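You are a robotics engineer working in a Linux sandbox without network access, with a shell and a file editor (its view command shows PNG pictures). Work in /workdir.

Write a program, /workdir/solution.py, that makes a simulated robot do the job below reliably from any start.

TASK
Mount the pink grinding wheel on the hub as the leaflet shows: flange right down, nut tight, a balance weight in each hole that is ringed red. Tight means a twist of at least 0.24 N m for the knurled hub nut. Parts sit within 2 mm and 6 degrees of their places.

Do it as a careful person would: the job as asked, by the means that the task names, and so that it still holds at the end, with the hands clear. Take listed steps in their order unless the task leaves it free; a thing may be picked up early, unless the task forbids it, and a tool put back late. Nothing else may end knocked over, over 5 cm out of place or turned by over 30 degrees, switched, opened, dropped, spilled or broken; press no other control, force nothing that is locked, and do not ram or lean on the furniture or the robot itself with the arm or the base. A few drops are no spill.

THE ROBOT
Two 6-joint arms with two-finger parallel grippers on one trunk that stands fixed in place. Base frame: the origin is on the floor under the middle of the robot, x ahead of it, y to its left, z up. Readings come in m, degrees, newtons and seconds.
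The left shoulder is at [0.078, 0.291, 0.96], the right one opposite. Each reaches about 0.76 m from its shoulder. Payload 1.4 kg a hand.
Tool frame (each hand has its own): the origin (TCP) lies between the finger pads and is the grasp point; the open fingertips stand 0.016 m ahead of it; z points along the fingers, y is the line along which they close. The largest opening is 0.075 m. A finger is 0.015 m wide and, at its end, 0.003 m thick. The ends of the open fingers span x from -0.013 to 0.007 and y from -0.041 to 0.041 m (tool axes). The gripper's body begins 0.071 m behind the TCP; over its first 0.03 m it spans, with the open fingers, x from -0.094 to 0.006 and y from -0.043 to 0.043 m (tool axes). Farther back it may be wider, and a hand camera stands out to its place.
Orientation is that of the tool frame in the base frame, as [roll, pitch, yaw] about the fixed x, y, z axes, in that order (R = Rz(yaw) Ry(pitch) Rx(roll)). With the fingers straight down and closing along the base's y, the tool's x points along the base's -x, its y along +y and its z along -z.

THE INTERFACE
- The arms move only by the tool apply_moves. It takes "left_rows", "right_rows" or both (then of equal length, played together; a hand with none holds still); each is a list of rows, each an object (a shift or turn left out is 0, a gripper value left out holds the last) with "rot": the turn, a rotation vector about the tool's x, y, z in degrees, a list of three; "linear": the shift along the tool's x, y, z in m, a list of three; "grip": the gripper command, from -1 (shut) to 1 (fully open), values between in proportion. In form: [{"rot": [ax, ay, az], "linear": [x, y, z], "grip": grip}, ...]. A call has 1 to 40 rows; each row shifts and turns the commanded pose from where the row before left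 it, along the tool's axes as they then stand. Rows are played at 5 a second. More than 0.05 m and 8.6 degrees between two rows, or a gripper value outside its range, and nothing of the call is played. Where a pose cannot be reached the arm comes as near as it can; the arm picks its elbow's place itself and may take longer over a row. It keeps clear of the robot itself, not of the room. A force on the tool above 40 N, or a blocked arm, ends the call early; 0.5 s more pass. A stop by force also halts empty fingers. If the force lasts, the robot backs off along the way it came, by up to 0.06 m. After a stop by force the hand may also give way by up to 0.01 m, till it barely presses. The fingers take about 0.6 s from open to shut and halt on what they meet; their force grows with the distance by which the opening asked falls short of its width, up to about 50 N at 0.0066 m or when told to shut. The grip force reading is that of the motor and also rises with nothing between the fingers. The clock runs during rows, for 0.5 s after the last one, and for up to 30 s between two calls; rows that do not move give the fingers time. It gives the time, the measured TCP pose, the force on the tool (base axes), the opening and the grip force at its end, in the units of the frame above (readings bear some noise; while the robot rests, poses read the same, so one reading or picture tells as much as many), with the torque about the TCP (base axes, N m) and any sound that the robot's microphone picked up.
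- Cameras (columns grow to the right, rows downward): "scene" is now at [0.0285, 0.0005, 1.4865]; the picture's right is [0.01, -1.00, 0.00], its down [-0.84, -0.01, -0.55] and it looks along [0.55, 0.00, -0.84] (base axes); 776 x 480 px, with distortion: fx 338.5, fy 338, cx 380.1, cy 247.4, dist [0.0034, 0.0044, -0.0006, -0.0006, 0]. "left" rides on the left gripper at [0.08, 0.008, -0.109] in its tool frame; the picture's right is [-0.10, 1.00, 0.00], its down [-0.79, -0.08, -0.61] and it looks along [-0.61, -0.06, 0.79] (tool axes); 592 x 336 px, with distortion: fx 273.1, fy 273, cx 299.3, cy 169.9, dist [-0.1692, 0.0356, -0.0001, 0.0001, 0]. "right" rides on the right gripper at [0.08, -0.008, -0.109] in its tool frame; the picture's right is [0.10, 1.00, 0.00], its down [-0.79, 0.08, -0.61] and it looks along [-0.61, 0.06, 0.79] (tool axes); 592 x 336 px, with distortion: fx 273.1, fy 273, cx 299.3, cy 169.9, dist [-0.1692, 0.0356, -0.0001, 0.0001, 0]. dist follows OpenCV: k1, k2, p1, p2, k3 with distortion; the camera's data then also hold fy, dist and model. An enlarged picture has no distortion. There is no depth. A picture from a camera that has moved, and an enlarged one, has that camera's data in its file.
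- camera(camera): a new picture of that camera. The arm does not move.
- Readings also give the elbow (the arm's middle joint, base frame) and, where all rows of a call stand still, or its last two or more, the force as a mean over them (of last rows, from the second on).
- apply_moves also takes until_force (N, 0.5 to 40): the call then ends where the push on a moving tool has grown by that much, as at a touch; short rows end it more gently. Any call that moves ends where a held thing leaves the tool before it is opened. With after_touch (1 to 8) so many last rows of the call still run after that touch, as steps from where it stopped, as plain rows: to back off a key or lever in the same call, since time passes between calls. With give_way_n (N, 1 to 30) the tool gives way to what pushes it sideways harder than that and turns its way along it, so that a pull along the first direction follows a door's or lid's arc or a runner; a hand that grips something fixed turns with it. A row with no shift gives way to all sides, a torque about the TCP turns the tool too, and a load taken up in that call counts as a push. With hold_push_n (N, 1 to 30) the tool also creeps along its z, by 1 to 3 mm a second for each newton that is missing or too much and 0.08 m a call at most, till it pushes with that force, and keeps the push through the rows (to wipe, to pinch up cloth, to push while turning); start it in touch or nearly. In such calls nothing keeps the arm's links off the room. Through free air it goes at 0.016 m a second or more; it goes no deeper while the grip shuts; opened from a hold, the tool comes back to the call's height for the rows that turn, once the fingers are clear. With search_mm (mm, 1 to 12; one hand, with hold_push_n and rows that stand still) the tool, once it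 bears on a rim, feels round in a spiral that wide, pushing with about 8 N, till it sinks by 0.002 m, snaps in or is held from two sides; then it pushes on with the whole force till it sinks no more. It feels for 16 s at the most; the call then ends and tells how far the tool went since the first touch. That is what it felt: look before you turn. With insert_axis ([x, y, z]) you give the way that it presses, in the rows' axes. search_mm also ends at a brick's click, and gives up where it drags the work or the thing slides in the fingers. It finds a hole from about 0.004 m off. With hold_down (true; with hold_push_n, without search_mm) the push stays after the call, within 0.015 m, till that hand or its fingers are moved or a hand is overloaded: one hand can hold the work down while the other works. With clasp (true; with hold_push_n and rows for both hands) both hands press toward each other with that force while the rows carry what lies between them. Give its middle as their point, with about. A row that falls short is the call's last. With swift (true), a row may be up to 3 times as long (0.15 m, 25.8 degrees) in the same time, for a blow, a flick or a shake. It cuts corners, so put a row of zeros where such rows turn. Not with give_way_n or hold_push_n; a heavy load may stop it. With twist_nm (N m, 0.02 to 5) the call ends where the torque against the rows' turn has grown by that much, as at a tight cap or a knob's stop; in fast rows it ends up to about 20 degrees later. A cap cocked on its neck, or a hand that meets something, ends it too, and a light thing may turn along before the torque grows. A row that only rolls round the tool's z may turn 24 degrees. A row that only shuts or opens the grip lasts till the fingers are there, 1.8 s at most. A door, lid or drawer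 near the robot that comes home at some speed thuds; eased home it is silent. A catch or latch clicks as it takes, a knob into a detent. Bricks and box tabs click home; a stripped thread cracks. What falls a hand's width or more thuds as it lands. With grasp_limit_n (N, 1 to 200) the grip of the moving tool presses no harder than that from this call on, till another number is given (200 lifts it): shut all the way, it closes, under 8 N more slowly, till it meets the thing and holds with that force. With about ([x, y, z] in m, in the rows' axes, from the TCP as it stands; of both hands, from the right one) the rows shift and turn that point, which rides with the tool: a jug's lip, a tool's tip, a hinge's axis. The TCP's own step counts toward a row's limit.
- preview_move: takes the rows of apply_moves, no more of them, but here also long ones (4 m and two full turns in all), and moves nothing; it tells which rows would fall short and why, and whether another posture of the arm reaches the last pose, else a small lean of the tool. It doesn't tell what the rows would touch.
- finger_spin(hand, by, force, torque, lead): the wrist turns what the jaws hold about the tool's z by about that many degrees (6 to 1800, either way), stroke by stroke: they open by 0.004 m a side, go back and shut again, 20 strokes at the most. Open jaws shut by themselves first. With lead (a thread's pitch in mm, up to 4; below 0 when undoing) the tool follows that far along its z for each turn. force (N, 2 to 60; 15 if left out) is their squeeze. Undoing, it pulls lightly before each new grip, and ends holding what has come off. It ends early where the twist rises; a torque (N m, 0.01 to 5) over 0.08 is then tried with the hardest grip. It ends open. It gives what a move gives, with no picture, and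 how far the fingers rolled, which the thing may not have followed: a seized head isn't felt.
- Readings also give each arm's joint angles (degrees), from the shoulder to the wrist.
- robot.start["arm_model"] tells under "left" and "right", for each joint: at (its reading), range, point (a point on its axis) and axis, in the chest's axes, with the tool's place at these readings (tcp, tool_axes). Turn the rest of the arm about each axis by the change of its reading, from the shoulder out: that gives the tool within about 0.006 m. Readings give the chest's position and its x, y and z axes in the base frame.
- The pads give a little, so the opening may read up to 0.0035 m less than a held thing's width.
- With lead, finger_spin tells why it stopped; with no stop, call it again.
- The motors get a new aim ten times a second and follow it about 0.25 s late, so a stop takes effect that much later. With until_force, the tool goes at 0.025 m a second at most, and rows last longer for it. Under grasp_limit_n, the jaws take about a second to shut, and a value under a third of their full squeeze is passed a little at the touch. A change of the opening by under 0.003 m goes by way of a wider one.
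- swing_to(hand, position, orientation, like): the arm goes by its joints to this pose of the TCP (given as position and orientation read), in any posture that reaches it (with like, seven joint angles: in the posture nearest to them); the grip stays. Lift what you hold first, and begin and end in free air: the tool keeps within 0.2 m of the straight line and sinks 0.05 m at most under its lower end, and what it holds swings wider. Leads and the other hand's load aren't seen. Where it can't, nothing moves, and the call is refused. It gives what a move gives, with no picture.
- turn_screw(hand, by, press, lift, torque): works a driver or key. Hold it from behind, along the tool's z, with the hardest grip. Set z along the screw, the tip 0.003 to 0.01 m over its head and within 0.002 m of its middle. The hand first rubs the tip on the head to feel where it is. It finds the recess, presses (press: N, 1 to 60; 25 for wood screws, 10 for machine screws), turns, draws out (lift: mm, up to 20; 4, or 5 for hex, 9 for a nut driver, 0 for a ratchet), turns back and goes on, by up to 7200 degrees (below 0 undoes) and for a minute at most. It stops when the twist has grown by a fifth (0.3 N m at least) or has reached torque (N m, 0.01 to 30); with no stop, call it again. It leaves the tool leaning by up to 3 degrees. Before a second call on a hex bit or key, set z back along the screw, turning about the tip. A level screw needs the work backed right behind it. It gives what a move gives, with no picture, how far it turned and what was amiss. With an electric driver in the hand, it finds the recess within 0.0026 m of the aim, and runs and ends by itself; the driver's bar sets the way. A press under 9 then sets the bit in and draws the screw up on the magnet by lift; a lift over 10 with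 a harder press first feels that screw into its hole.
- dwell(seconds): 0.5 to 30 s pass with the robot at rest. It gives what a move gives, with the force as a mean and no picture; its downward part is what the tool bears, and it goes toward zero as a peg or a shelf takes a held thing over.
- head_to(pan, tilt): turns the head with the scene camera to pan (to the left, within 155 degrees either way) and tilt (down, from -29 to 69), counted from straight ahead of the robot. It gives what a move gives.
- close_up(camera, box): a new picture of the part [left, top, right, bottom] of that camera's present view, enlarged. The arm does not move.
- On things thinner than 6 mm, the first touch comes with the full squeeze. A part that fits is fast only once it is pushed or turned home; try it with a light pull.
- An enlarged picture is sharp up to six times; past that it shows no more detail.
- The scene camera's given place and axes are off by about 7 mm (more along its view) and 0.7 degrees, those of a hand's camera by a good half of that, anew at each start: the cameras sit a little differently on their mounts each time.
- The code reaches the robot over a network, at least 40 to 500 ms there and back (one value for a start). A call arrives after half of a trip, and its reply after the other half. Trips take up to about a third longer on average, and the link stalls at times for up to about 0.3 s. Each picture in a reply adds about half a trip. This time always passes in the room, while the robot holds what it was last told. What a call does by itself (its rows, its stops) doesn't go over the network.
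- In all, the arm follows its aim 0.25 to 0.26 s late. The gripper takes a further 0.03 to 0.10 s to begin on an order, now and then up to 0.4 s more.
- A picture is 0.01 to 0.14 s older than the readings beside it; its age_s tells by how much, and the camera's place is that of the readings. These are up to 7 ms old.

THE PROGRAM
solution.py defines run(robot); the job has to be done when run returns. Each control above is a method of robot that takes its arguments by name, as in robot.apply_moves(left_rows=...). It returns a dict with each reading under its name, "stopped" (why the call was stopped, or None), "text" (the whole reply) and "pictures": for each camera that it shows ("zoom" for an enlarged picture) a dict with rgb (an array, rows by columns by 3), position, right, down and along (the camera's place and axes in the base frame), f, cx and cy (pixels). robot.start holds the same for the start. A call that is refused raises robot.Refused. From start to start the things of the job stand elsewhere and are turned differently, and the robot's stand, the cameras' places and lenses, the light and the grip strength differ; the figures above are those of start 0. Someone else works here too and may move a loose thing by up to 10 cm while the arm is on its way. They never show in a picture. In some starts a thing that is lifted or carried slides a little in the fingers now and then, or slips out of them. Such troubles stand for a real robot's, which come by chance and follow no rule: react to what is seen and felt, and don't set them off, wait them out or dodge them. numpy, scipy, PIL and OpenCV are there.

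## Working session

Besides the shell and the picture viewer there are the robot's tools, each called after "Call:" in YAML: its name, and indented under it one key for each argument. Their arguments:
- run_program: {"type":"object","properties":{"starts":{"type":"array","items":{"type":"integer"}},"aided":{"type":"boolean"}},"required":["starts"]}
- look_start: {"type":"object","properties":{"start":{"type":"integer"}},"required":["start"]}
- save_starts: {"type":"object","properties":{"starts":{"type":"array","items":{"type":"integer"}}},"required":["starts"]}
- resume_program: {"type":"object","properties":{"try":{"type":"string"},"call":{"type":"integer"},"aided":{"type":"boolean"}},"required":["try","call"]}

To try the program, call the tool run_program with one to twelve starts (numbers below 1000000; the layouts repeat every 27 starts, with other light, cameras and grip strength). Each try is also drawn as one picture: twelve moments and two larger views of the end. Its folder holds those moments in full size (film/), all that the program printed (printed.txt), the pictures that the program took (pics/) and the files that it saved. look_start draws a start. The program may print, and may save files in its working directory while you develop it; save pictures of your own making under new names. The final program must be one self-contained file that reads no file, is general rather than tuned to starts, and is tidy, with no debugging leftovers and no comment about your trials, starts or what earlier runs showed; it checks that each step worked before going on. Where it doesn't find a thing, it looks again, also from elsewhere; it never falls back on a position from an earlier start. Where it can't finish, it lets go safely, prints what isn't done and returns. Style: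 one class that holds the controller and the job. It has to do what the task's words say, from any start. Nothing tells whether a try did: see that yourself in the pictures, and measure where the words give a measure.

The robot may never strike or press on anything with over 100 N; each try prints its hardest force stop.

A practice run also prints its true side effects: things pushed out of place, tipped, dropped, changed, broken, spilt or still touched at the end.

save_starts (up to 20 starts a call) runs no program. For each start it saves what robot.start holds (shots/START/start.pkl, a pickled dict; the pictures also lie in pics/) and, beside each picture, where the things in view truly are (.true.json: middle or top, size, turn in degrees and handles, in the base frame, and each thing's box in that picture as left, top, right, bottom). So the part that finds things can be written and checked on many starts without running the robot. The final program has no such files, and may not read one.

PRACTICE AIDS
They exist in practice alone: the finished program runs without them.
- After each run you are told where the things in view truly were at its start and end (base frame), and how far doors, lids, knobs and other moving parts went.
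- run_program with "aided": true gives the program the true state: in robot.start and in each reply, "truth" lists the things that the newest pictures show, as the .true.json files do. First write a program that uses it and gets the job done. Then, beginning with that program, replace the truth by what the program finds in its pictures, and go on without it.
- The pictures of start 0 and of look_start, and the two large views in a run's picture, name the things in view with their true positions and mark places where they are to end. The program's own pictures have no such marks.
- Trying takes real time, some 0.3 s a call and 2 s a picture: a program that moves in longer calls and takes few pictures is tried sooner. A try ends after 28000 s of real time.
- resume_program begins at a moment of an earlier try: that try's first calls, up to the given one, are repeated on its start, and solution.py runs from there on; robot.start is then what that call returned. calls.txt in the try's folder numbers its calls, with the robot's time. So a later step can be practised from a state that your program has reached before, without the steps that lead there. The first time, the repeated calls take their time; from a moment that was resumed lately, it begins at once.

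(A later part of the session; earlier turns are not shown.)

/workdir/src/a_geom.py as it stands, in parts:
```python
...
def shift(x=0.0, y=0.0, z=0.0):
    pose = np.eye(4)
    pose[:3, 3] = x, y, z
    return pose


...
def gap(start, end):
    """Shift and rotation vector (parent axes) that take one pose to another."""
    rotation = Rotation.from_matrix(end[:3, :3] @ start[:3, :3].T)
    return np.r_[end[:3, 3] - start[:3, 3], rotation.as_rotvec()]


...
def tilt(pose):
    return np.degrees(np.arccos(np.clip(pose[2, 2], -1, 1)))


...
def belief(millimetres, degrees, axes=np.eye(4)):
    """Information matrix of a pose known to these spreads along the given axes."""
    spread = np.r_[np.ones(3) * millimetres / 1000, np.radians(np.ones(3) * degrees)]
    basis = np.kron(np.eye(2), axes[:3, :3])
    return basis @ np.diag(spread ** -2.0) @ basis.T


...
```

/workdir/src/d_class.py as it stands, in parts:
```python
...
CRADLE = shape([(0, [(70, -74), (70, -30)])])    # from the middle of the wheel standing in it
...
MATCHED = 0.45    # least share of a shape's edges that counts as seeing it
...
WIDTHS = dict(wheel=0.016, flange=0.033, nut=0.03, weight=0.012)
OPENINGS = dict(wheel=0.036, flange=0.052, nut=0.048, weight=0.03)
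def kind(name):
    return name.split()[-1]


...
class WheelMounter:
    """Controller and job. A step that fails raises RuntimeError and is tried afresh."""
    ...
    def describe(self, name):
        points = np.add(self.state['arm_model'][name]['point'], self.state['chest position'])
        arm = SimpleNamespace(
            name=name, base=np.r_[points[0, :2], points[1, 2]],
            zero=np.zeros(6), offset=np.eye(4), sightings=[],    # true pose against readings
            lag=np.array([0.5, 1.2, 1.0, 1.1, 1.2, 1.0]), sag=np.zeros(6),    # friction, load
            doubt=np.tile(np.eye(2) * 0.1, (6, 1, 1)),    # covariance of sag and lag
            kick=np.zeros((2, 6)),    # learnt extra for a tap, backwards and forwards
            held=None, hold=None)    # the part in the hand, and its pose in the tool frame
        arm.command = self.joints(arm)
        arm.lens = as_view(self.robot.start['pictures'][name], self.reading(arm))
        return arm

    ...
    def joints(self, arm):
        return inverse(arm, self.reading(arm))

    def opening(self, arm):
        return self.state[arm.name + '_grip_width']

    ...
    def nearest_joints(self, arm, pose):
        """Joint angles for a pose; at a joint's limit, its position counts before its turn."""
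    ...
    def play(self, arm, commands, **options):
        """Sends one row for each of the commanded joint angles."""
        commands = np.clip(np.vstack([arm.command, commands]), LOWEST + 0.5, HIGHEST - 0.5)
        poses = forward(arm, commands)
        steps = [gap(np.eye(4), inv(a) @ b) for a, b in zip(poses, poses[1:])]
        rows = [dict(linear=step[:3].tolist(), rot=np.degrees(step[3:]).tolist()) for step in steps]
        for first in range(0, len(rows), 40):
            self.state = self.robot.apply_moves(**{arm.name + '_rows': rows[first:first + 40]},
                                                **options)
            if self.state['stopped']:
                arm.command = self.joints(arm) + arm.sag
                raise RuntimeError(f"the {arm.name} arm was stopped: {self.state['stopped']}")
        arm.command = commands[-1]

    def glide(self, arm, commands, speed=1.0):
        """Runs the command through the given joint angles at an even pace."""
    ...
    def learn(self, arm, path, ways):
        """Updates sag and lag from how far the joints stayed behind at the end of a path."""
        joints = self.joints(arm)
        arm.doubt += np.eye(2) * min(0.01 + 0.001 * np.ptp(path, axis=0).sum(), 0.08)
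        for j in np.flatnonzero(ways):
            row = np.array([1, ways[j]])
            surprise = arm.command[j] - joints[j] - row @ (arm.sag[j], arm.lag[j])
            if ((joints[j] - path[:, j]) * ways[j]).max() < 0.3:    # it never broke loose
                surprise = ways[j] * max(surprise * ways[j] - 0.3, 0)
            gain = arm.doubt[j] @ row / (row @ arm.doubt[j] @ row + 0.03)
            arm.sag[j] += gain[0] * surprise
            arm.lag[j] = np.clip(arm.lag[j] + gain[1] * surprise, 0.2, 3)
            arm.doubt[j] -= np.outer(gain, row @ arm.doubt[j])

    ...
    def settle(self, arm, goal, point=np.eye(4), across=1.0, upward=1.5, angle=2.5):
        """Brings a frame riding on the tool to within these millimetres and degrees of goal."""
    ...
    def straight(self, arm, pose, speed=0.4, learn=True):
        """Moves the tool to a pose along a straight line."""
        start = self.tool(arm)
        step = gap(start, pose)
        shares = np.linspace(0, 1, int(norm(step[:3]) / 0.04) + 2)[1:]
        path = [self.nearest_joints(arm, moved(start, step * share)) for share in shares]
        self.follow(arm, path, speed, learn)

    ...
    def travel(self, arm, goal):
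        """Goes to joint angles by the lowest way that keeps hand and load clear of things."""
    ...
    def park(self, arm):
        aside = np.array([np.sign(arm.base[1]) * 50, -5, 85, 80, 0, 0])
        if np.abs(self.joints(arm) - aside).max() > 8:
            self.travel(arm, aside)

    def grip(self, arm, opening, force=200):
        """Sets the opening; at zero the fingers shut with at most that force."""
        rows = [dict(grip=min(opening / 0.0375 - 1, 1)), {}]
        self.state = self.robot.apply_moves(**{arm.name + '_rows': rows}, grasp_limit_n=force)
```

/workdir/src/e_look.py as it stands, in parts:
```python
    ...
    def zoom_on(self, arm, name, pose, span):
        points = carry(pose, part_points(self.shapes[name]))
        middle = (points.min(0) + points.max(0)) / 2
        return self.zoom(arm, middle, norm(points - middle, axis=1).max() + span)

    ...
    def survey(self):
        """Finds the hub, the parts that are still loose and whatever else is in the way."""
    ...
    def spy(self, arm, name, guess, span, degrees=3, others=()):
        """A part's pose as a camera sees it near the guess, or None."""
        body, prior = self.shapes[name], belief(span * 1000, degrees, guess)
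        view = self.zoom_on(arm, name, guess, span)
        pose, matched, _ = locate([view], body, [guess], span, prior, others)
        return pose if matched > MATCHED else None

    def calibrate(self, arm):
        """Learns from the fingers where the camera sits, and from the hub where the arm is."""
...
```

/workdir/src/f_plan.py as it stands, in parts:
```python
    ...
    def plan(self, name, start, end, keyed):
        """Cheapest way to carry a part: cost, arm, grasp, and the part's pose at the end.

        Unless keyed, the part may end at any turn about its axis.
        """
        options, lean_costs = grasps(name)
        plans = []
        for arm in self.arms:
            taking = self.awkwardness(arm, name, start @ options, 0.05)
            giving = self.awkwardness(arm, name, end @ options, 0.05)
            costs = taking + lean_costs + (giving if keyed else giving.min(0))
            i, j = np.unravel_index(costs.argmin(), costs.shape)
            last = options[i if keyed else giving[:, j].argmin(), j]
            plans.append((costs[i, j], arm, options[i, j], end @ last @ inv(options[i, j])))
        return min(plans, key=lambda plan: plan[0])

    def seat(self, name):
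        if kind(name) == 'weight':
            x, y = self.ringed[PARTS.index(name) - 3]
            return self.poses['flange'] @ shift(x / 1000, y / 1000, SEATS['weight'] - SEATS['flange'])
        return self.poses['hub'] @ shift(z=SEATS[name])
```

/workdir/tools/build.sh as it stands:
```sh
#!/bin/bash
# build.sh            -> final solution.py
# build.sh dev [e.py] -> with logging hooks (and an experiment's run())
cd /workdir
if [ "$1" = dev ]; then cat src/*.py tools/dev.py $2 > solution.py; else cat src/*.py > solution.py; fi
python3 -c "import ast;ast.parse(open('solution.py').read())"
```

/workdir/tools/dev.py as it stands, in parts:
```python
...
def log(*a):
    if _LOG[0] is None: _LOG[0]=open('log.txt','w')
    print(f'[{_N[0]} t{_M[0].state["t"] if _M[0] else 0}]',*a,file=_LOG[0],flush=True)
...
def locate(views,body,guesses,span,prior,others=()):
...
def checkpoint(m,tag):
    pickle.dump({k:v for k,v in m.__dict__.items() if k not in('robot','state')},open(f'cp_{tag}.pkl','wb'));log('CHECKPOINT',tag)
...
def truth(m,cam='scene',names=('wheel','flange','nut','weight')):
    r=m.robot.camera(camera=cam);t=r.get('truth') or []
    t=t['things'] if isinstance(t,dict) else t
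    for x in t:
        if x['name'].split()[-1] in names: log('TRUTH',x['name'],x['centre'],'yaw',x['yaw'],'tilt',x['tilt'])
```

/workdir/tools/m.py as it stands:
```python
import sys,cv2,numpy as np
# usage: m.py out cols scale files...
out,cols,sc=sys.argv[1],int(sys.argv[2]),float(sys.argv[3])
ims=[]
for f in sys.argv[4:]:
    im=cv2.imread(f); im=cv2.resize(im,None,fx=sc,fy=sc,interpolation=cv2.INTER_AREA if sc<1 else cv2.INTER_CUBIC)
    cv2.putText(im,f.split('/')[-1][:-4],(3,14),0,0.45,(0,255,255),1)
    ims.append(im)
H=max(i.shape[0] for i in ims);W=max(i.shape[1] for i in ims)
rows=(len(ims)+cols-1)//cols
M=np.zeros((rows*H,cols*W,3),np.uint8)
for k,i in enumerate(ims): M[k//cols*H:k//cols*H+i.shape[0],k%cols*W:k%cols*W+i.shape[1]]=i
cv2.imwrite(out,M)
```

View /tmp/a.png

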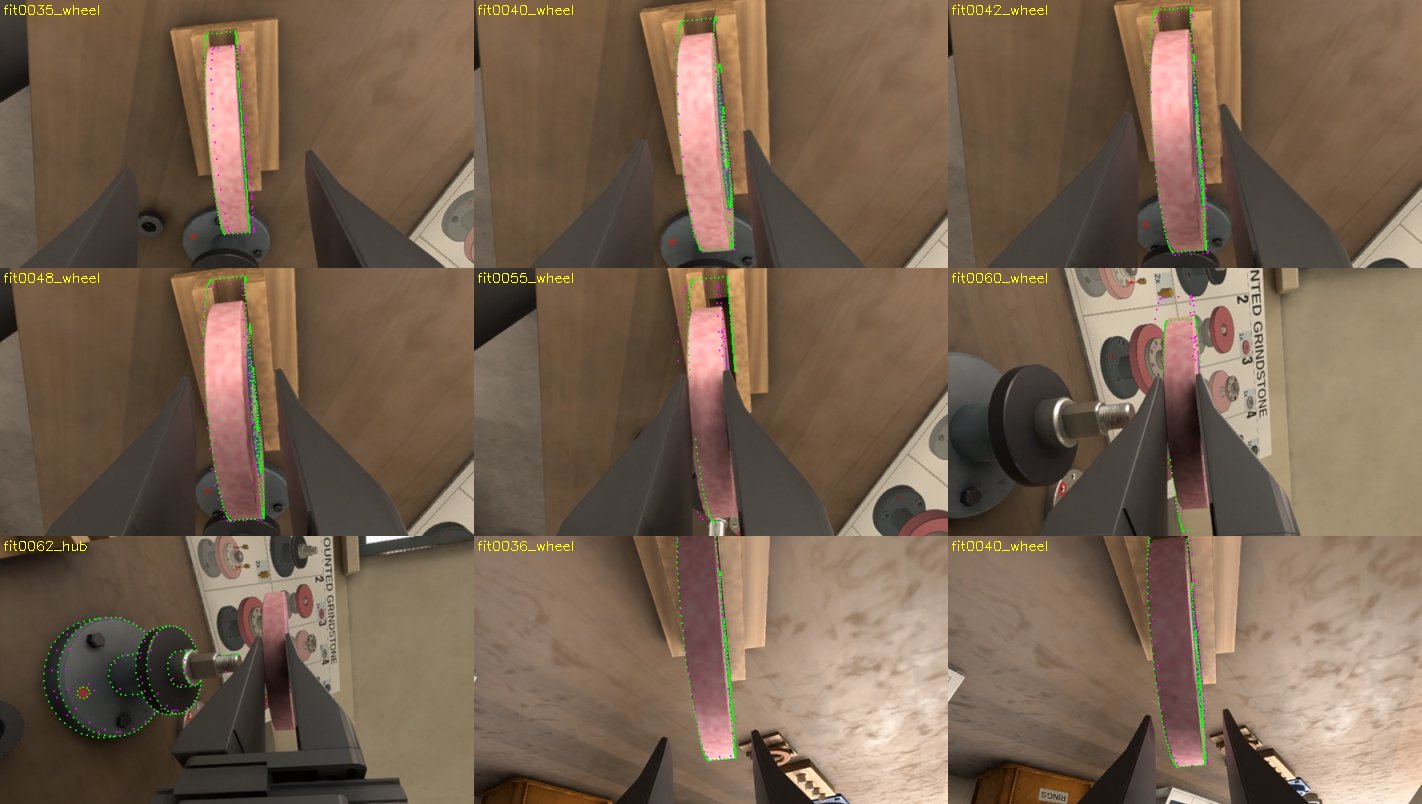

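View /tmp/b.png

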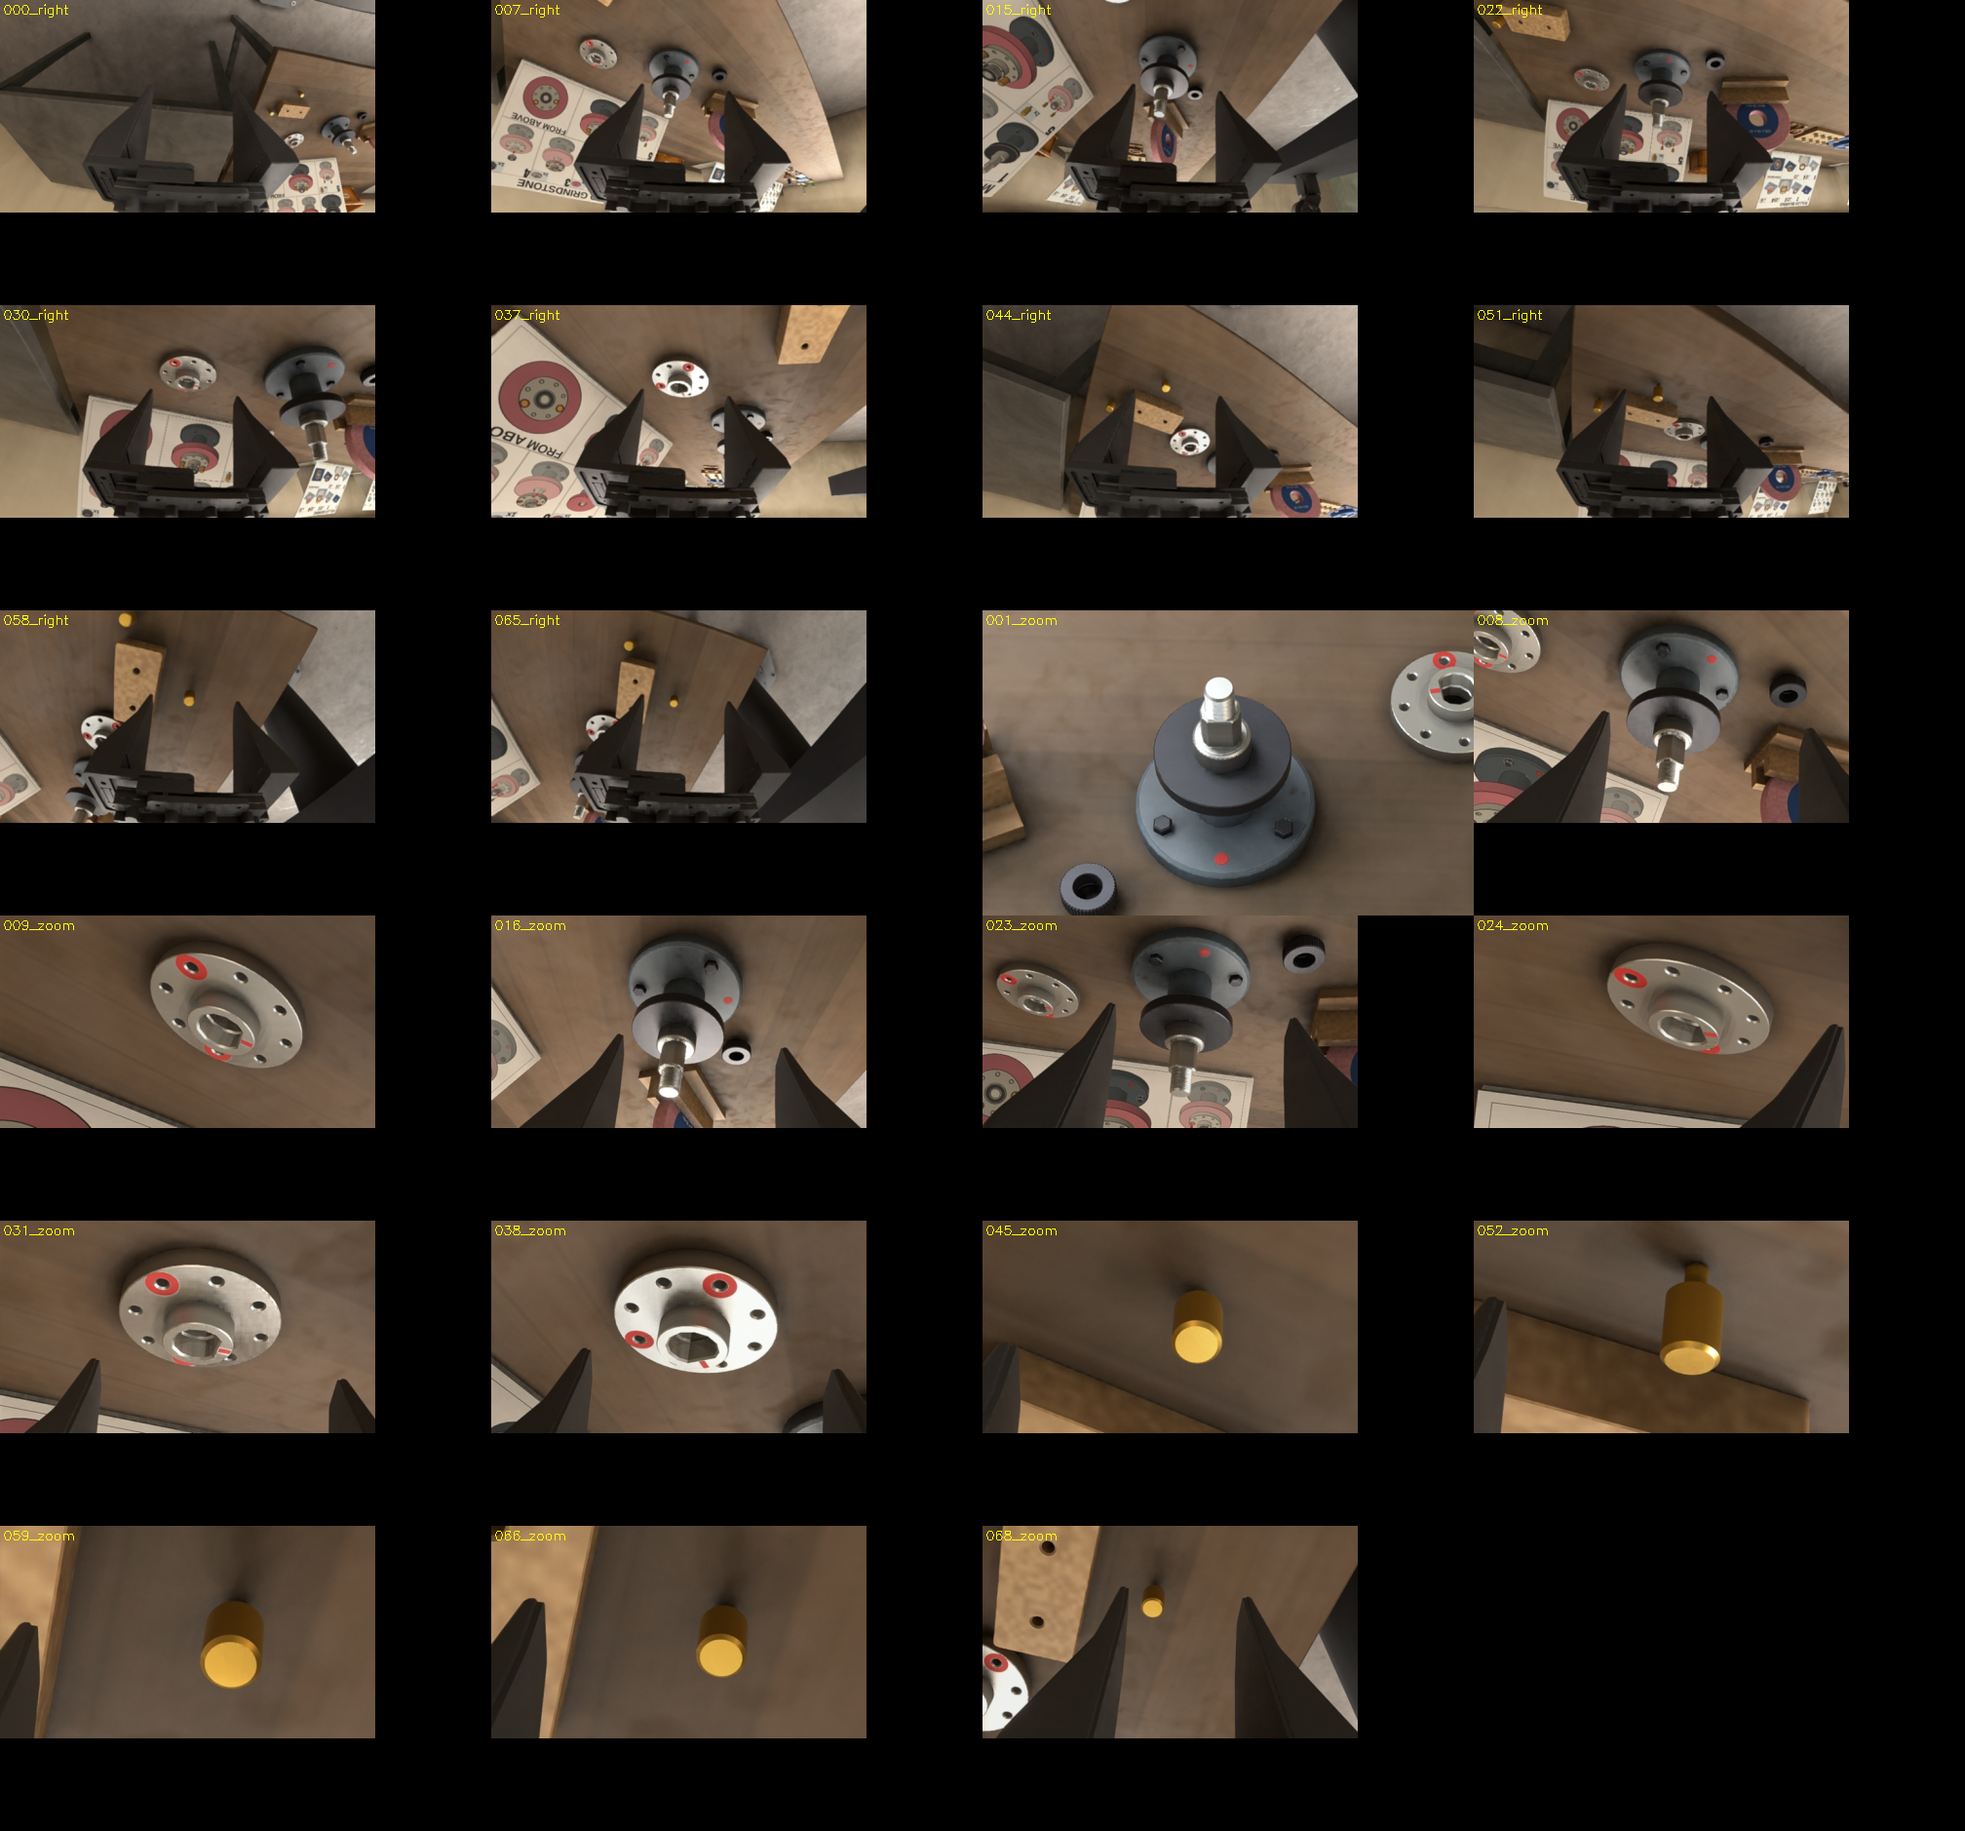

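```bash
cd /workdir; sed -i 's/^ims=\[\]/import os\nif os.path.exists(out): os.remove(out)\nims=[]/' tools/m.py
python3 - <<'EOF'
s=open('src/d_class.py').read()
s=s.replace("arm.command = self.joints(arm) + arm.sag\n","arm.command = self.joints(arm)\n")
open('src/d_class.py','w').write(s)
s=open('src/f_plan.py').read()
s=s.replace('''        plans = []
''','''        plans = []
        if name == 'wheel':    # unless it hangs straight down it swivels in the fingers
            lean_costs = lean_costs + (norm((start @ options - start)[..., :2, 3], axis=2) / 0.012) ** 2
''')
open('src/f_plan.py','w').write(s)
EOF
cat > src/g_handle.py <<'EOF'
    # ------------------------------------------------------------ handling

    def look_again(self, arm, name, span):
        """Updates a loose part's pose from the hand's camera."""
        pose = self.poses[name]
        others = [(CRADLE, shift(*pose[:3, 3]))] if name == 'wheel' and tilt(pose) > 45 else []
        pose = self.spy(arm, name, pose, span, 1.5, others)
        if pose is None:
            raise RuntimeError(f'the {name} is not where it was')
        self.poses[name] = pose
        return pose

    def pick(self, arm, name, grasp):
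        for other in self.arms:
            if other is not arm:
                self.park(other)
        self.grip(arm, 0.075)
        short = grasp @ shift(z=-0.035)
        lookout = shift(z=0.02) @ self.poses[name] @ short
        edge_on = name == 'wheel'    # from the grasp itself its face does not show
        if edge_on:
            lookout = shift(z=0.03) @ lookout @ shift(y=-0.09 * np.sign(lookout[0, 1]))
        self.travel(arm, self.nearest_joints(arm, lookout))
        pose = self.look_again(arm, name, 0.02)
        self.grip(arm, OPENINGS[kind(name)])
        self.straight(arm, pose @ short)
        self.settle(arm, pose @ short, across=2.5, upward=5, angle=1.5)
        pose = pose if edge_on else self.look_again(arm, name, 0.006)
        self.straight(arm, pose @ grasp @ shift(z=-0.001))
        for _ in range(2):
            pose = pose if edge_on else self.look_again(arm, name, 0.004)
            self.settle(arm, pose @ grasp, across=1.5 if edge_on else 0.7)
        self.grip(arm, 0)
        if abs(self.opening(arm) + 0.001 - WIDTHS[kind(name)]) > 0.003:
            raise RuntimeError(f'the fingers missed the {name}')
        arm.held, arm.hold = name, inv(self.tool(arm)) @ pose
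        above = shift(z=0.055) @ self.tool(arm)
        self.straight(arm, above)
        self.straight(arm, above)

    def take_bearings(self, arm, span):
        """Ties the arm to the hub by a look at the topmost large thing on it."""
        name = [name for name in ('hub', *self.mounted) if name in ('hub', 'wheel', 'flange')][-1]
        others = [(self.shapes[other], self.poses[other])
                  for other in ('hub', *self.mounted) if other != name]
        if arm.held:
            others.append((self.shapes[arm.held], self.tool(arm) @ arm.hold))
        seen = self.spy(arm, name, self.poses[name], span, 1.5, others)
        if seen is None:
            raise RuntimeError(f'the {arm.name} camera does not find the {name}')
        arm.offset = self.poses[name] @ inv(seen) @ arm.offset

    def check_hold(self, arm, span):
        """Finds how the part now lies in the fingers."""
        name, tool = arm.held, self.tool(arm)
        guess = tool @ arm.hold
        views = [self.zoom_on(None if name == 'wheel' else arm, name, guess, span)]
        prior = belief((span * 1000, 1.5, span * 1000), (3, 8, 3), tool)
        pose, matched, _ = locate(views, self.shapes[name], [guess], span, prior)
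        if matched < MATCHED:
            raise RuntimeError(f'the {name} does not show in the fingers')
        arm.hold = inv(tool) @ pose

    def hover(self, arm, goal, across):
        """Brings the held part to a pose over the hub, to within millimetres as seen."""
        self.straight(arm, goal @ inv(arm.hold))
        for span in (0.015, 0.005, 0.004, 0.004, 0.004):
            self.take_bearings(arm, span)
            self.check_hold(arm, span)
            error = gap(self.tool(arm) @ arm.hold, goal) * 1000
            if norm(error[:2]) < 1.5 * across and abs(error[2]) < 2.5:
                return
            if norm(error[:3]) > 6 or norm(error[3:]) > 60:
                self.straight(arm, goal @ inv(arm.hold))
            self.settle(arm, goal, arm.hold, across)

    def release(self, arm):
        name, arm.held = arm.held, None
        self.poses[name] = self.tool(arm) @ arm.hold
        self.grip(arm, OPENINGS[kind(name)])
        arm.doubt[:, 0, 0] += 1
        self.straight(arm, self.tool(arm) @ shift(z=-0.045))

EOF
python3 - <<'EOF'
s=open('/workdir/src/d_class.py').read()
s=s.replace("""        arm.doubt += np.eye(2) * min(0.01 + 0.001 * np.ptp(path, axis=0).sum(), 0.08)
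""","""        change = min(0.01 + 0.001 * np.ptp(path, axis=0).sum(), 0.08)
        arm.doubt += np.diag([40 if arm.held == 'wheel' else 1, 1]) * change
""")
open('/workdir/src/d_class.py','w').write(s)
EOF
cat > /tmp/e.py <<'EOF'
KEEP=True
def run(robot):
    m=WheelMounter(robot);m.survey()
    for a in m.arms:
        m.calibrate(a);m.park(a)
    checkpoint(m,'cal')
    c,a,G,E=m.plan('wheel',m.poses['wheel'],m.seat('wheel'),False);log(c,a.name)
    free=a.sag.copy()
    m.pick(a,'wheel',G);truth(m,a.name,['wheel'])
    m.travel(a,m.nearest_joints(a,shift(z=.12)@E@G))
    m.hover(a,shift(z=.07)@E,1.5);truth(m,a.name,['wheel'])
    checkpoint(m,'over')
    m.hover(a,shift(z=.02)@E,.8);truth(m,a.name,['wheel'])
    m.straight(a,shift(z=-.004)@E@inv(a.hold),.15,False);truth(m,a.name,['wheel'])
    a.sag=free;m.glide(a,m.joints(a)+free,.1);truth(m,a.name,['wheel'])
    m.release(a);truth(m,a.name,['wheel'])
    m.park(a);m.spy(None,'wheel',m.seat('wheel'),.01);checkpoint(m,'wheel')
EOF
tools/build.sh dev /tmp/e.py
```

```text
(no output)
```

Call:
run_program:
  starts: [0,9]
  aided: true

```text
start 0: the program ran to its end; ended at 101 s after 81 calls; force stops 0; side effects: none; picture: runs/017_start0/film.png
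truly, at the start (base frame, m): pink grinding wheel middle [0.454, 0.209, 0.814], turned -65.0 degrees; wheel flange middle [0.591, -0.06, 0.751], turned 71.0 degrees; balance weight middle [0.373, -0.084, 0.751], turned -16.0 degrees; balance weight middle [0.503, -0.178, 0.751], turned -109.0 degrees; knurled hub nut middle [0.41, 0.051, 0.748], turned -154.0 degrees; small beech block middle [0.442, -0.16, 0.751], turned -90.0 degrees; wheel cradle middle [0.454, 0.209, 0.762], turned -65.0 degrees
truly, at the end (base frame, m): pink grinding wheel middle [0.502, 0.048, 0.819], turned 66.0 degrees; wheel flange middle [0.591, -0.06, 0.751], turned 71.0 degrees; balance weight middle [0.373, -0.084, 0.751], turned -16.0 degrees; balance weight middle [0.503, -0.178, 0.751], turned -109.0 degrees; knurled hub nut middle [0.41, 0.051, 0.748], turned -154.0 degrees

start 9: the program ran to its end; ended at 139 s after 91 calls; force stops 0; side effects: none; picture: runs/017_start9/film.png
truly, at the start (base frame, m): pink grinding wheel middle [0.529, 0.245, 0.814], turned -116.0 degrees; wheel flange middle [0.596, -0.147, 0.751], turned 77.0 degrees; balance weight middle [0.36, -0.128, 0.751], turned 48.0 degrees; balance weight middle [0.382, -0.191, 0.751], turned -119.0 degrees; knurled hub nut middle [0.454, -0.071, 0.748], turned -172.0 degrees; small beech block middle [0.442, -0.16, 0.751], turned -90.0 degrees; wheel cradle middle [0.529, 0.245, 0.762], turned -116.0 degrees
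truly, at the end (base frame, m): pink grinding wheel middle [0.503, 0.049, 0.819], turned 131.0 degrees; wheel flange middle [0.596, -0.147, 0.751], turned 77.0 degrees; balance weight middle [0.36, -0.128, 0.751], turned 48.0 degrees; balance weight middle [0.382, -0.191, 0.751], turned -119.0 degrees; knurled hub nut middle [0.454, -0.071, 0.748], turned -172.0 degrees
```

```bash
cd /workdir; for d in $(ls -d runs/*|tail -2); do sed -n '/CHECKPOINT cal/,$p' $d/log.txt | grep -v " tap " | cut -c1-175; done
```

```text
[32 t36.9] CHECKPOINT cal
[32 t36.9] 14.080558582983848 left
[32 t36.9] PICK ['left', 'wheel']
[33 t38.0]   grip (0.075,) 0.0749 0.0
[34 t41.6]     follow l 1 [   8.   -6.  140.   29.   39. -111.] err [ 0.46 -0.4   0.57  1.11 -0.49  1.03] sag [-0.2  0.2 -0.3 -0.1  0.4 -0.6] lag [0.4 0.9 0.7 2.1 1.5 1.8]
[35 t41.6]   fit wheel q 0.81 d [-7.3  0.9  0.  -0.2  0.5 -0.5] at [446.7 203.6 802.5] tilt 90.7
[36 t42.9]   grip (0.036,) 0.0361 0.1
[37 t45.6]     follow l 3 [  12.   19.  123.   25.   42. -104.] err [-0.14 -0.11  0.19  0.51  0.72  0.42] sag [-0.2  0.3 -0.4 -0.4  0.1 -0.8] lag [0.5 0.9 0.8 1.8 1.2 1.6]
[38 t47.0]   settle True 1 calls, left [ 0.   1.8 -1.7  0.2  0.7  0.5]
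[39 t48.6]     follow l 1 [   8.   24.  124.   14.   41. -111.] err [-0.13  0.11 -0.3  -0.58  0.07 -1.24] sag [-0.1  0.2 -0.3 -0.1  0.1 -0.3] lag [0.4 0.9 1.  1.6 1.2 1.1]
[40 t49.7]     follow l 1 [   8.   24.  124.   15.   41. -111.] err [-0.   -0.05 -0.02 -0.63 -0.1  -0.68] sag [-0.1  0.2 -0.3  0.2  0.1  0. ] lag [0.4 0.9 1.  1.8 1.2 1.3]
[41 t51.1]   settle True 2 calls, left [ 0.7  0.7 -0.1 -0.4 -0.4  0.2]
[41 t51.1]   settle True 0 calls, left [ 0.7  0.7 -0.1 -0.4 -0.4  0.2]
[42 t52.4]   grip (0,) 0.0158 50.1
[43 t54.2]     follow l 2 [   8.   17.  121.   28.   38. -110.] err [ 0.03  1.55  1.46  0.15 -2.39  0.03] sag [-0.1 -1.1 -1.6  0.   0.1  0. ] lag [0.4 1.1 1.1 1.8 1.2 1.3]
[44 t55.7]     follow l 1 [   8.   16.  119.   28.   37. -110.] err [ 0.11  0.81 -0.47  0.32 -2.72  0.09] sag [-0.1 -1.9 -1.2  0.   2.3  0. ] lag [0.4 1.1 1.  1.8 1.4 1.3]
[45 t55.7] TRUTH pink grinding wheel [0.453, 0.216, 0.857] yaw -65.0 tilt 89
[47 t67.2]     follow l 3 [-56.  47. 112. -69. -78.  91.] err [-0.29 -0.47  0.12  2.11  2.25  0.66] sag [ 0.2 -1.5 -1.3 -2.   0.3 -0.6] lag [0.4 1.1 1.  1.9 1.5 1.3]
[48 t69.0]     follow l 2 [-55.  57. 109. -79. -80.  92.] err [ 0.02 -0.52 -0.41  1.36 -0.34 -0.02] sag [ 0.1 -1.  -0.9 -3.3  0.6 -0.6] lag [0.4 1.1 1.  1.9 1.5 1.3]
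[49 t69.0]   fit hub q 0.82 d [-6.5  2.3  1.7 -0.7 -0.1 -0.1] at [493.2  44.6 732.4] tilt 0.8
[50 t69.0]   fit wheel q 0.85 d [ 1.7  0.9  1.1 -0.8 -0.4  0. ] at [509.4  38.7 873.1] tilt 179.9
[51 t70.5]     follow l 1 [-56.  56. 112. -80. -80.  89.] err [ 0.28  0.62 -0.07  0.35 -0.23 -2.13] sag [-0.1 -1.2 -0.8 -3.7  0.8  0.9] lag [0.5 1.2 1.1 1.9 1.5 0.8]
[52 t71.6]     follow l 1 [-56.  57. 112. -83. -80.  92.] err [-0.06  0.23 -0.   -1.39  0.25  0.5 ] sag [-0.1 -1.2 -0.8 -2.4  0.8  0.5] lag [0.5 1.2 1.1 1.9 1.5 0.7]
[55 t75.7]   settle True 4 calls, left [ 0.6  0.8 -0.2 -0.6  0.2  0.3]
[56 t75.7]   fit hub q 0.81 d [-1.3 -4.   1.  -0.  -0.1 -0.6] at [498.4  38.3 731.7] tilt 0.1
[57 t75.7]   fit wheel q 0.87 d [-0.7  0.4 -1.3  0.4  0.2 -0. ] at [500.2  46.1 868.6] tilt 179.1
[60 t80.1]   settle True 3 calls, left [ 0.2  0.1  1.4 -0.5  0.2  0.2]
[61 t80.1]   fit hub q 0.81 d [ 0.2  0.2 -0.2 -0.  -0.  -0. ] at [500.   42.5 730.6] tilt 0.2
[62 t80.1]   fit wheel q 0.85 d [ 0.1  0.   0.1  0.   0.1 -0. ] at [499.6  42.2 869.6] tilt 179.6
[63 t80.1] TRUTH pink grinding wheel [0.501, 0.049, 0.879] yaw 66.0 tilt 1
[63 t80.1] CHECKPOINT over
[64 t82.2]     follow l 2 [-57.  66. 106. -82. -80.  90.] err [-0.02  0.41 -0.58  0.25  0.18  1.36] sag [-0.1 -1.5 -0.3 -2.4  0.6 -0.6] lag [0.5 1.2 1.  1.9 1.5 0.8]
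[65 t82.2]   fit hub q 0.72 d [-0.9  2.4 -1.   0.2  0.2  0.5] at [498.9  44.7 729.7] tilt 0.4
[66 t82.2]   fit wheel q 0.79 d [ 0.8 -0.6 -0.4  0.2  0.2 -0. ] at [502.2  37.9 820. ] tilt 178.5
[67 t83.7]     follow l 1 [-57.  66. 106. -84. -81.  90.] err [-0.   -0.05 -0.03 -0.91  0.25 -0.01] sag [-0.1 -1.5 -0.3 -1.5  0.4 -0.6] lag [0.5 1.2 1.  1.9 1.5 0.8]
[68 t84.8]     follow l 1 [-56.  65. 106. -82. -81.  88.] err [ 0.04 -0.2   0.01  1.08  0.05 -1.35] sag [-0.1 -1.5 -0.3 -2.2  0.4 -0.6] lag [0.5 1.2 1.  1.5 1.5 0.8]
[69 t86.2]   settle True 3 calls, left [-0.3  0.4  0.4  0.8 -0.1 -1.1]
[70 t86.2]   fit hub q 0.69 d [ 0.7 -0.7  0.9  0.2 -0.3 -0.2] at [500.5  41.6 731.7] tilt 0.1
[71 t86.2]   fit wheel q 0.77 d [-0.3  0.2 -0.   0.  -0.3  0. ] at [499.7  43.3 819.3] tilt 178.9
[72 t86.2] TRUTH pink grinding wheel [0.501, 0.05, 0.829] yaw 68.0 tilt 1
[73 t88.7]     follow l 1 [-57.  68. 104. -86. -81.  87.] err [-0.07 -1.88  0.14 -2.46 -0.03 -1.05] sag [-0.1 -1.5 -0.3 -2.2  0.4 -0.6] lag [0.5 1.2 1.  1.5 1.5 0.8]
[74 t88.7] TRUTH pink grinding wheel [0.504, 0.046, 0.826] yaw 67.0 tilt 5
[76 t90.3] TRUTH pink grinding wheel [0.504, 0.046, 0.826] yaw 67.0 tilt 5
[77 t92.0]   grip (0.036,) 0.0356 0.0
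[78 t93.8]     follow l 2 [-63.  65. 108. -81. -86.  81.] err [-0.35 -1.02  0.6   5.14 -0.31 -3.98] sag [ 0.3  1.  -0.5 -3.7  0.5  3.6] lag [0.5 1.1 0.9 2.2 1.5 0.7]
[79 t93.8] TRUTH pink grinding wheel [0.502, 0.048, 0.819] yaw 66.0 tilt 12
[80 t100.7]     follow l 2 [50. -4. 85. 76. -0.  4.] err [ 0.01  0.63  0.13 -3.82 -0.13  3.69] sag [ 0.3  0.6 -0.6 -1.8  0.5  1.8] lag [0.5 1.3 1.  3.  1.6 2.1]
[81 t100.7]   fit wheel q 0.78 d [ 1.1 -1.4  8.2 12.1  3.5 -0. ] at [501.1  41.  809. ] tilt 12.6
[81 t100.7] CHECKPOINT wheel
[29 t46.3] CHECKPOINT cal
[29 t46.3] 6.627646645100848 left
[29 t46.3] PICK ['left', 'wheel']
[30 t47.6]   grip (0.075,) 0.0752 0.0
[31 t51.1]     follow l 1 [ -9.  22.  84.  66. -22. -73.] err [-0.41 -0.07 -0.09 -0.32  0.53  0.22] sag [ 0.1  0.   0.1 -0.1  0.1  0.4] lag [0.2 1.  1.  1.5 1.6 1.8]
[32 t51.1]   fit wheel q 0.87 d [-5.9  0.2  1.7  0.2  0.4 -1.7] at [529.9 230.4 814.2] tilt 89.7
[33 t53.2]   grip (0.036,) 0.0359 0.1
[34 t56.0]     follow l 3 [-11.  43.  63.  68. -23. -76.] err [ 0.35 -0.56  0.91 -0.34  0.21 -0.78] sag [-0.   0.3 -0.2  0.1  0.1  0.7] lag [0.3 1.2 1.4 1.6 1.6 1.5]
[34 t56.0]   settle True 0 calls, left [ 1.  -2.3 -0.2  0.3  0.2 -1.1]
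[35 t57.9]     follow l 1 [-10.  45.  66.  62. -23. -72.] err [ 0.    0.23 -0.41  0.39  0.03  1.01] sag [-0.   0.2 -0.1 -0.1  0.1  0.2] lag [0.3 1.1 1.6 1.8 1.6 1. ]
[35 t57.9]   settle True 0 calls, left [ 0.9  0.  -0.9 -0.2 -0.6  0.9]
[35 t57.9]   settle True 0 calls, left [ 0.9  0.  -0.9 -0.2 -0.6  0.9]
[36 t59.3]   grip (0,) 0.0159 50.0
[37 t61.9]     follow l 2 [-10.  45.  55.  74. -23. -72.] err [-0.07  0.63  0.76 -0.03  0.01 -0.04] sag [-0.  -0.4 -0.8 -0.   0.1  0.2] lag [0.3 1.1 1.7 1.8 1.6 1. ]
[38 t63.6]     follow l 1 [-10.  46.  53.  75. -23. -72.] err [-0.01  1.02 -1.2   1.28  0.09 -0.06] sag [-0.  -0.9  0.3 -0.   0.1  0.2] lag [0.3 1.3 1.6 1.8 1.6 1. ]
[39 t63.6] TRUTH pink grinding wheel [0.528, 0.245, 0.865] yaw -118.0 tilt 89
[40 t72.4]     follow l 3 [-57.  49. 109. -66. -73.  86.] err [-0.16 -0.12  0.89  0.97 -0.63 -0.7 ] sag [ 0.1 -0.8 -0.2 -1.   0.7  0.9] lag [0.3 1.3 1.6 1.9 1.6 1.1]
[41 t74.5]     follow l 2 [-57.  58. 106. -70. -72.  87.] err [ 0.01 -0.3  -0.    2.26  1.11 -0.19] sag [ 0.1 -0.5 -0.2 -3.1 -0.1  1.1] lag [0.3 1.3 1.6 1.9 1.3 1.1]
[42 t74.5]   fit hub q 0.81 d [-0.2 -2.  -1.8  0.5  0.3 -0.4] at [501.1  31.7 741.6] tilt 0.3
[43 t74.5]   fit wheel q 0.78 d [ 2.1 -5.9 -1.1  0.2  0.4 -0. ] at [505.1  27.6 882.5] tilt 1.3
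[44 t77.3]     follow l 1 [-57.  58. 108. -75. -72.  88.] err [ 0.06  0.25  1.15 -1.09 -0.25 -0.05] sag [ 0.1 -0.8 -1.1 -2.1  0.1  1.1] lag [0.3 1.3 1.3 1.9 1.3 1.1]
[45 t78.7]     follow l 1 [-57.  58. 108. -78. -71.  90.] err [ 0.03  0.13 -0.08 -1.08 -0.12  0.42] sag [ 0.1 -0.8 -1.1 -1.1  0.2  0.7] lag [0.3 1.3 1.3 1.9 1.3 1.1]
[46 t80.2]     follow l 1 [-57.  58. 108. -75. -71.  90.] err [ 0.05 -0.03 -0.1   1.38  0.06 -0.05] sag [ 0.1 -0.8 -1.1 -2.   0.2  0.7] lag [0.3 1.3 1.3 1.4 1.3 1.1]
[47 t81.7]     follow l 1 [-57.  58. 108. -76. -71.  89.] err [-0.03 -0.04  0.1   0.32 -0.13 -0.22] sag [ 0.1 -0.8 -1.1 -2.2  0.2  0.7] lag [0.3 1.3 1.3 1.5 1.3 1.1]
[47 t81.7]   settle True 3 calls, left [ 0.1 -1.1  0.8 -0.7  0.2  0.9]
[48 t81.7]   fit hub q 0.79 d [ 1.2 -0.5  1.5 -0.4 -0.4 -0. ] at [502.5  33.3 744.8] tilt 1.0
[49 t81.7]   fit wheel q 0.77 d [-0.4  0.4 -1.1  0.8  0.4 -0. ] at [500.4  35.3 879.9] tilt 1.5
[50 t84.0]     follow l 1 [-57.  58. 108. -77. -71.  89.] err [-0.01 -0.1   0.    0.53 -0.02 -0.43] sag [ 0.1 -0.8 -1.1 -2.7  0.2  0.7] lag [0.3 1.3 1.3 1.5 1.3 1.1]
[50 t84.0]   settle True 1 calls, left [ 0.8 -1.   0.7 -0.2  0.4  0.9]
[51 t84.0]   fit hub q 0.80 d [ 0.  -0.5  0.3 -0.1  0.   0.1] at [501.3  33.3 743.6] tilt 0.6
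[52 t84.0]   fit wheel q 0.76 d [ 0.1 -0.1 -0.1 -0.   0.   0. ] at [500.4  35.5 882.2] tilt 0.5
[53 t84.0] TRUTH pink grinding wheel [0.5, 0.05, 0.879] yaw 126.0 tilt 1
[53 t84.0] CHECKPOINT over
[54 t87.8]     follow l 2 [-57.  67. 102. -81. -73.  87.] err [-0.06  0.11 -0.61 -0.91 -0.39 -0.79] sag [ 0.1 -0.9 -0.5 -1.8  0.5  1.4] lag [0.3 1.3 1.3 1.5 1.3 1. ]
[55 t87.8]   fit hub q 0.71 d [-1.5  1.8 -2.2  0.6  0.4  0. ] at [499.8  35.6 741.1] tilt 0.4
[56 t87.8]   fit wheel q 0.72 d [ 0.1  0.3 -0.3  0.1 -0.1  0. ] at [502.4  32.9 837.2] tilt 3.3
[57 t90.7]     follow l 1 [-57.  67. 101. -78. -73.  87.] err [-0.03 -0.08 -0.3   0.7   0.07 -0.18] sag [ 0.1 -0.9 -0.5 -2.4  0.5  1.4] lag [0.3 1.3 1.3 1.3 1.3 1. ]
[62 t98.9]   settle True 6 calls, left [-0.7 -0.4  0.1  0.5 -0.  -1.1]
[63 t98.9]   fit hub q 0.70 d [ 2.2 -1.7  2.1 -0.6 -0.3 -0.1] at [503.5  32.  745.4] tilt 1.1
[64 t98.9]   fit wheel q 0.70 d [-0.1 -0.4  0.5 -0.   0.1  0. ] at [500.1  35.2 831.6] tilt 0.6
[65 t101.3]     follow l 1 [-57.  67. 101. -79. -73.  87.] err [-0.   -0.04  0.06 -0.43 -0.03  0.05] sag [ 0.1 -0.9 -0.5 -2.   0.5  1.4] lag [0.3 1.3 1.3 1.3 1.3 1. ]
[66 t103.0]   settle True 2 calls, left [-0.7  0.1  1.2  0.3 -0.3 -0.7]
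[67 t103.0]   fit hub q 0.69 d [-1.1 -0.2  0.1 -0.  -0.   0. ] at [500.2  33.5 743.4] tilt 0.5
[68 t103.0]   fit wheel q 0.70 d [ 0.   0.1 -0.1  0.  -0.1 -0. ] at [503.2  34.5 831.9] tilt 0.8
[69 t105.7]   settle True 1 calls, left [ 0.1  0.8  0.8  0.6 -0.  -0.8]
[70 t105.7]   fit hub q 0.71 d [ 0.8  0.1  0.2 -0.1  0.2 -0.2] at [502.1  33.8 743.5] tilt 0.6
[71 t105.7]   fit wheel q 0.70 d [ 0.   0.   0.2 -0.1  0.2  0. ] at [500.2  33.4 832.6] tilt 1.1
[74 t111.8]   settle True 3 calls, left [-0.6 -0.5  0.8  0.5 -0.1 -1. ]
[75 t111.8]   fit hub q 0.70 d [-1.1 -1.9  0.1  0.1 -0.1 -0.2] at [500.2  31.9 743.4] tilt 0.4
[76 t111.8]   fit wheel q 0.71 d [ 0.2  0.  -0.4 -0.  -0.1  0. ] at [503.3  37.  831.9] tilt 1.1
[81 t121.2]   settle True 5 calls, left [ 0.5  0.3  0.2  1.1  0.2 -1. ]
[82 t121.2] TRUTH pink grinding wheel [0.5, 0.047, 0.831] yaw 128.0 tilt 1
[83 t123.9]     follow l 1 [-57.  70.  99. -83. -72.  89.] err [ 0.07 -1.56 -0.33 -1.28 -0.17  1.65] sag [ 0.1 -0.9 -0.5 -2.   0.5  1.4] lag [0.3 1.3 1.3 1.3 1.3 1. ]
[84 t123.9] TRUTH pink grinding wheel [0.503, 0.045, 0.825] yaw 127.0 tilt 2
[86 t126.1] TRUTH pink grinding wheel [0.503, 0.045, 0.825] yaw 127.0 tilt 2
[87 t128.0]   grip (0.036,) 0.0357 0.1
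[88 t130.3]     follow l 2 [-63.  70. 103. -87. -78.  89.] err [-0.12  0.73  0.29 -1.04  0.13  0.11] sag [ 0.1 -0.6 -0.2  0.8  0.2  0.4] lag [0.3 1.4 1.3 1.2 1.3 1. ]
[89 t130.3] TRUTH pink grinding wheel [0.503, 0.049, 0.819] yaw 131.0 tilt 12
[90 t138.3]     follow l 2 [50. -6. 85. 80. -0.  0.] err [-0.09 -0.92 -0.26 -0.22 -0.41  0.48] sag [ 0.1 -0.2 -0.   0.9  0.4  0.1] lag [0.4 1.1 1.1 1.3 1.5 1.1]
[91 t138.3]   fit wheel q 0.25 d [ 0.8 -0.4  6.1  2.9 -0.4  0. ] at [502.   33.9 819.4] tilt 2.5
[91 t138.3] CHECKPOINT wheel
```

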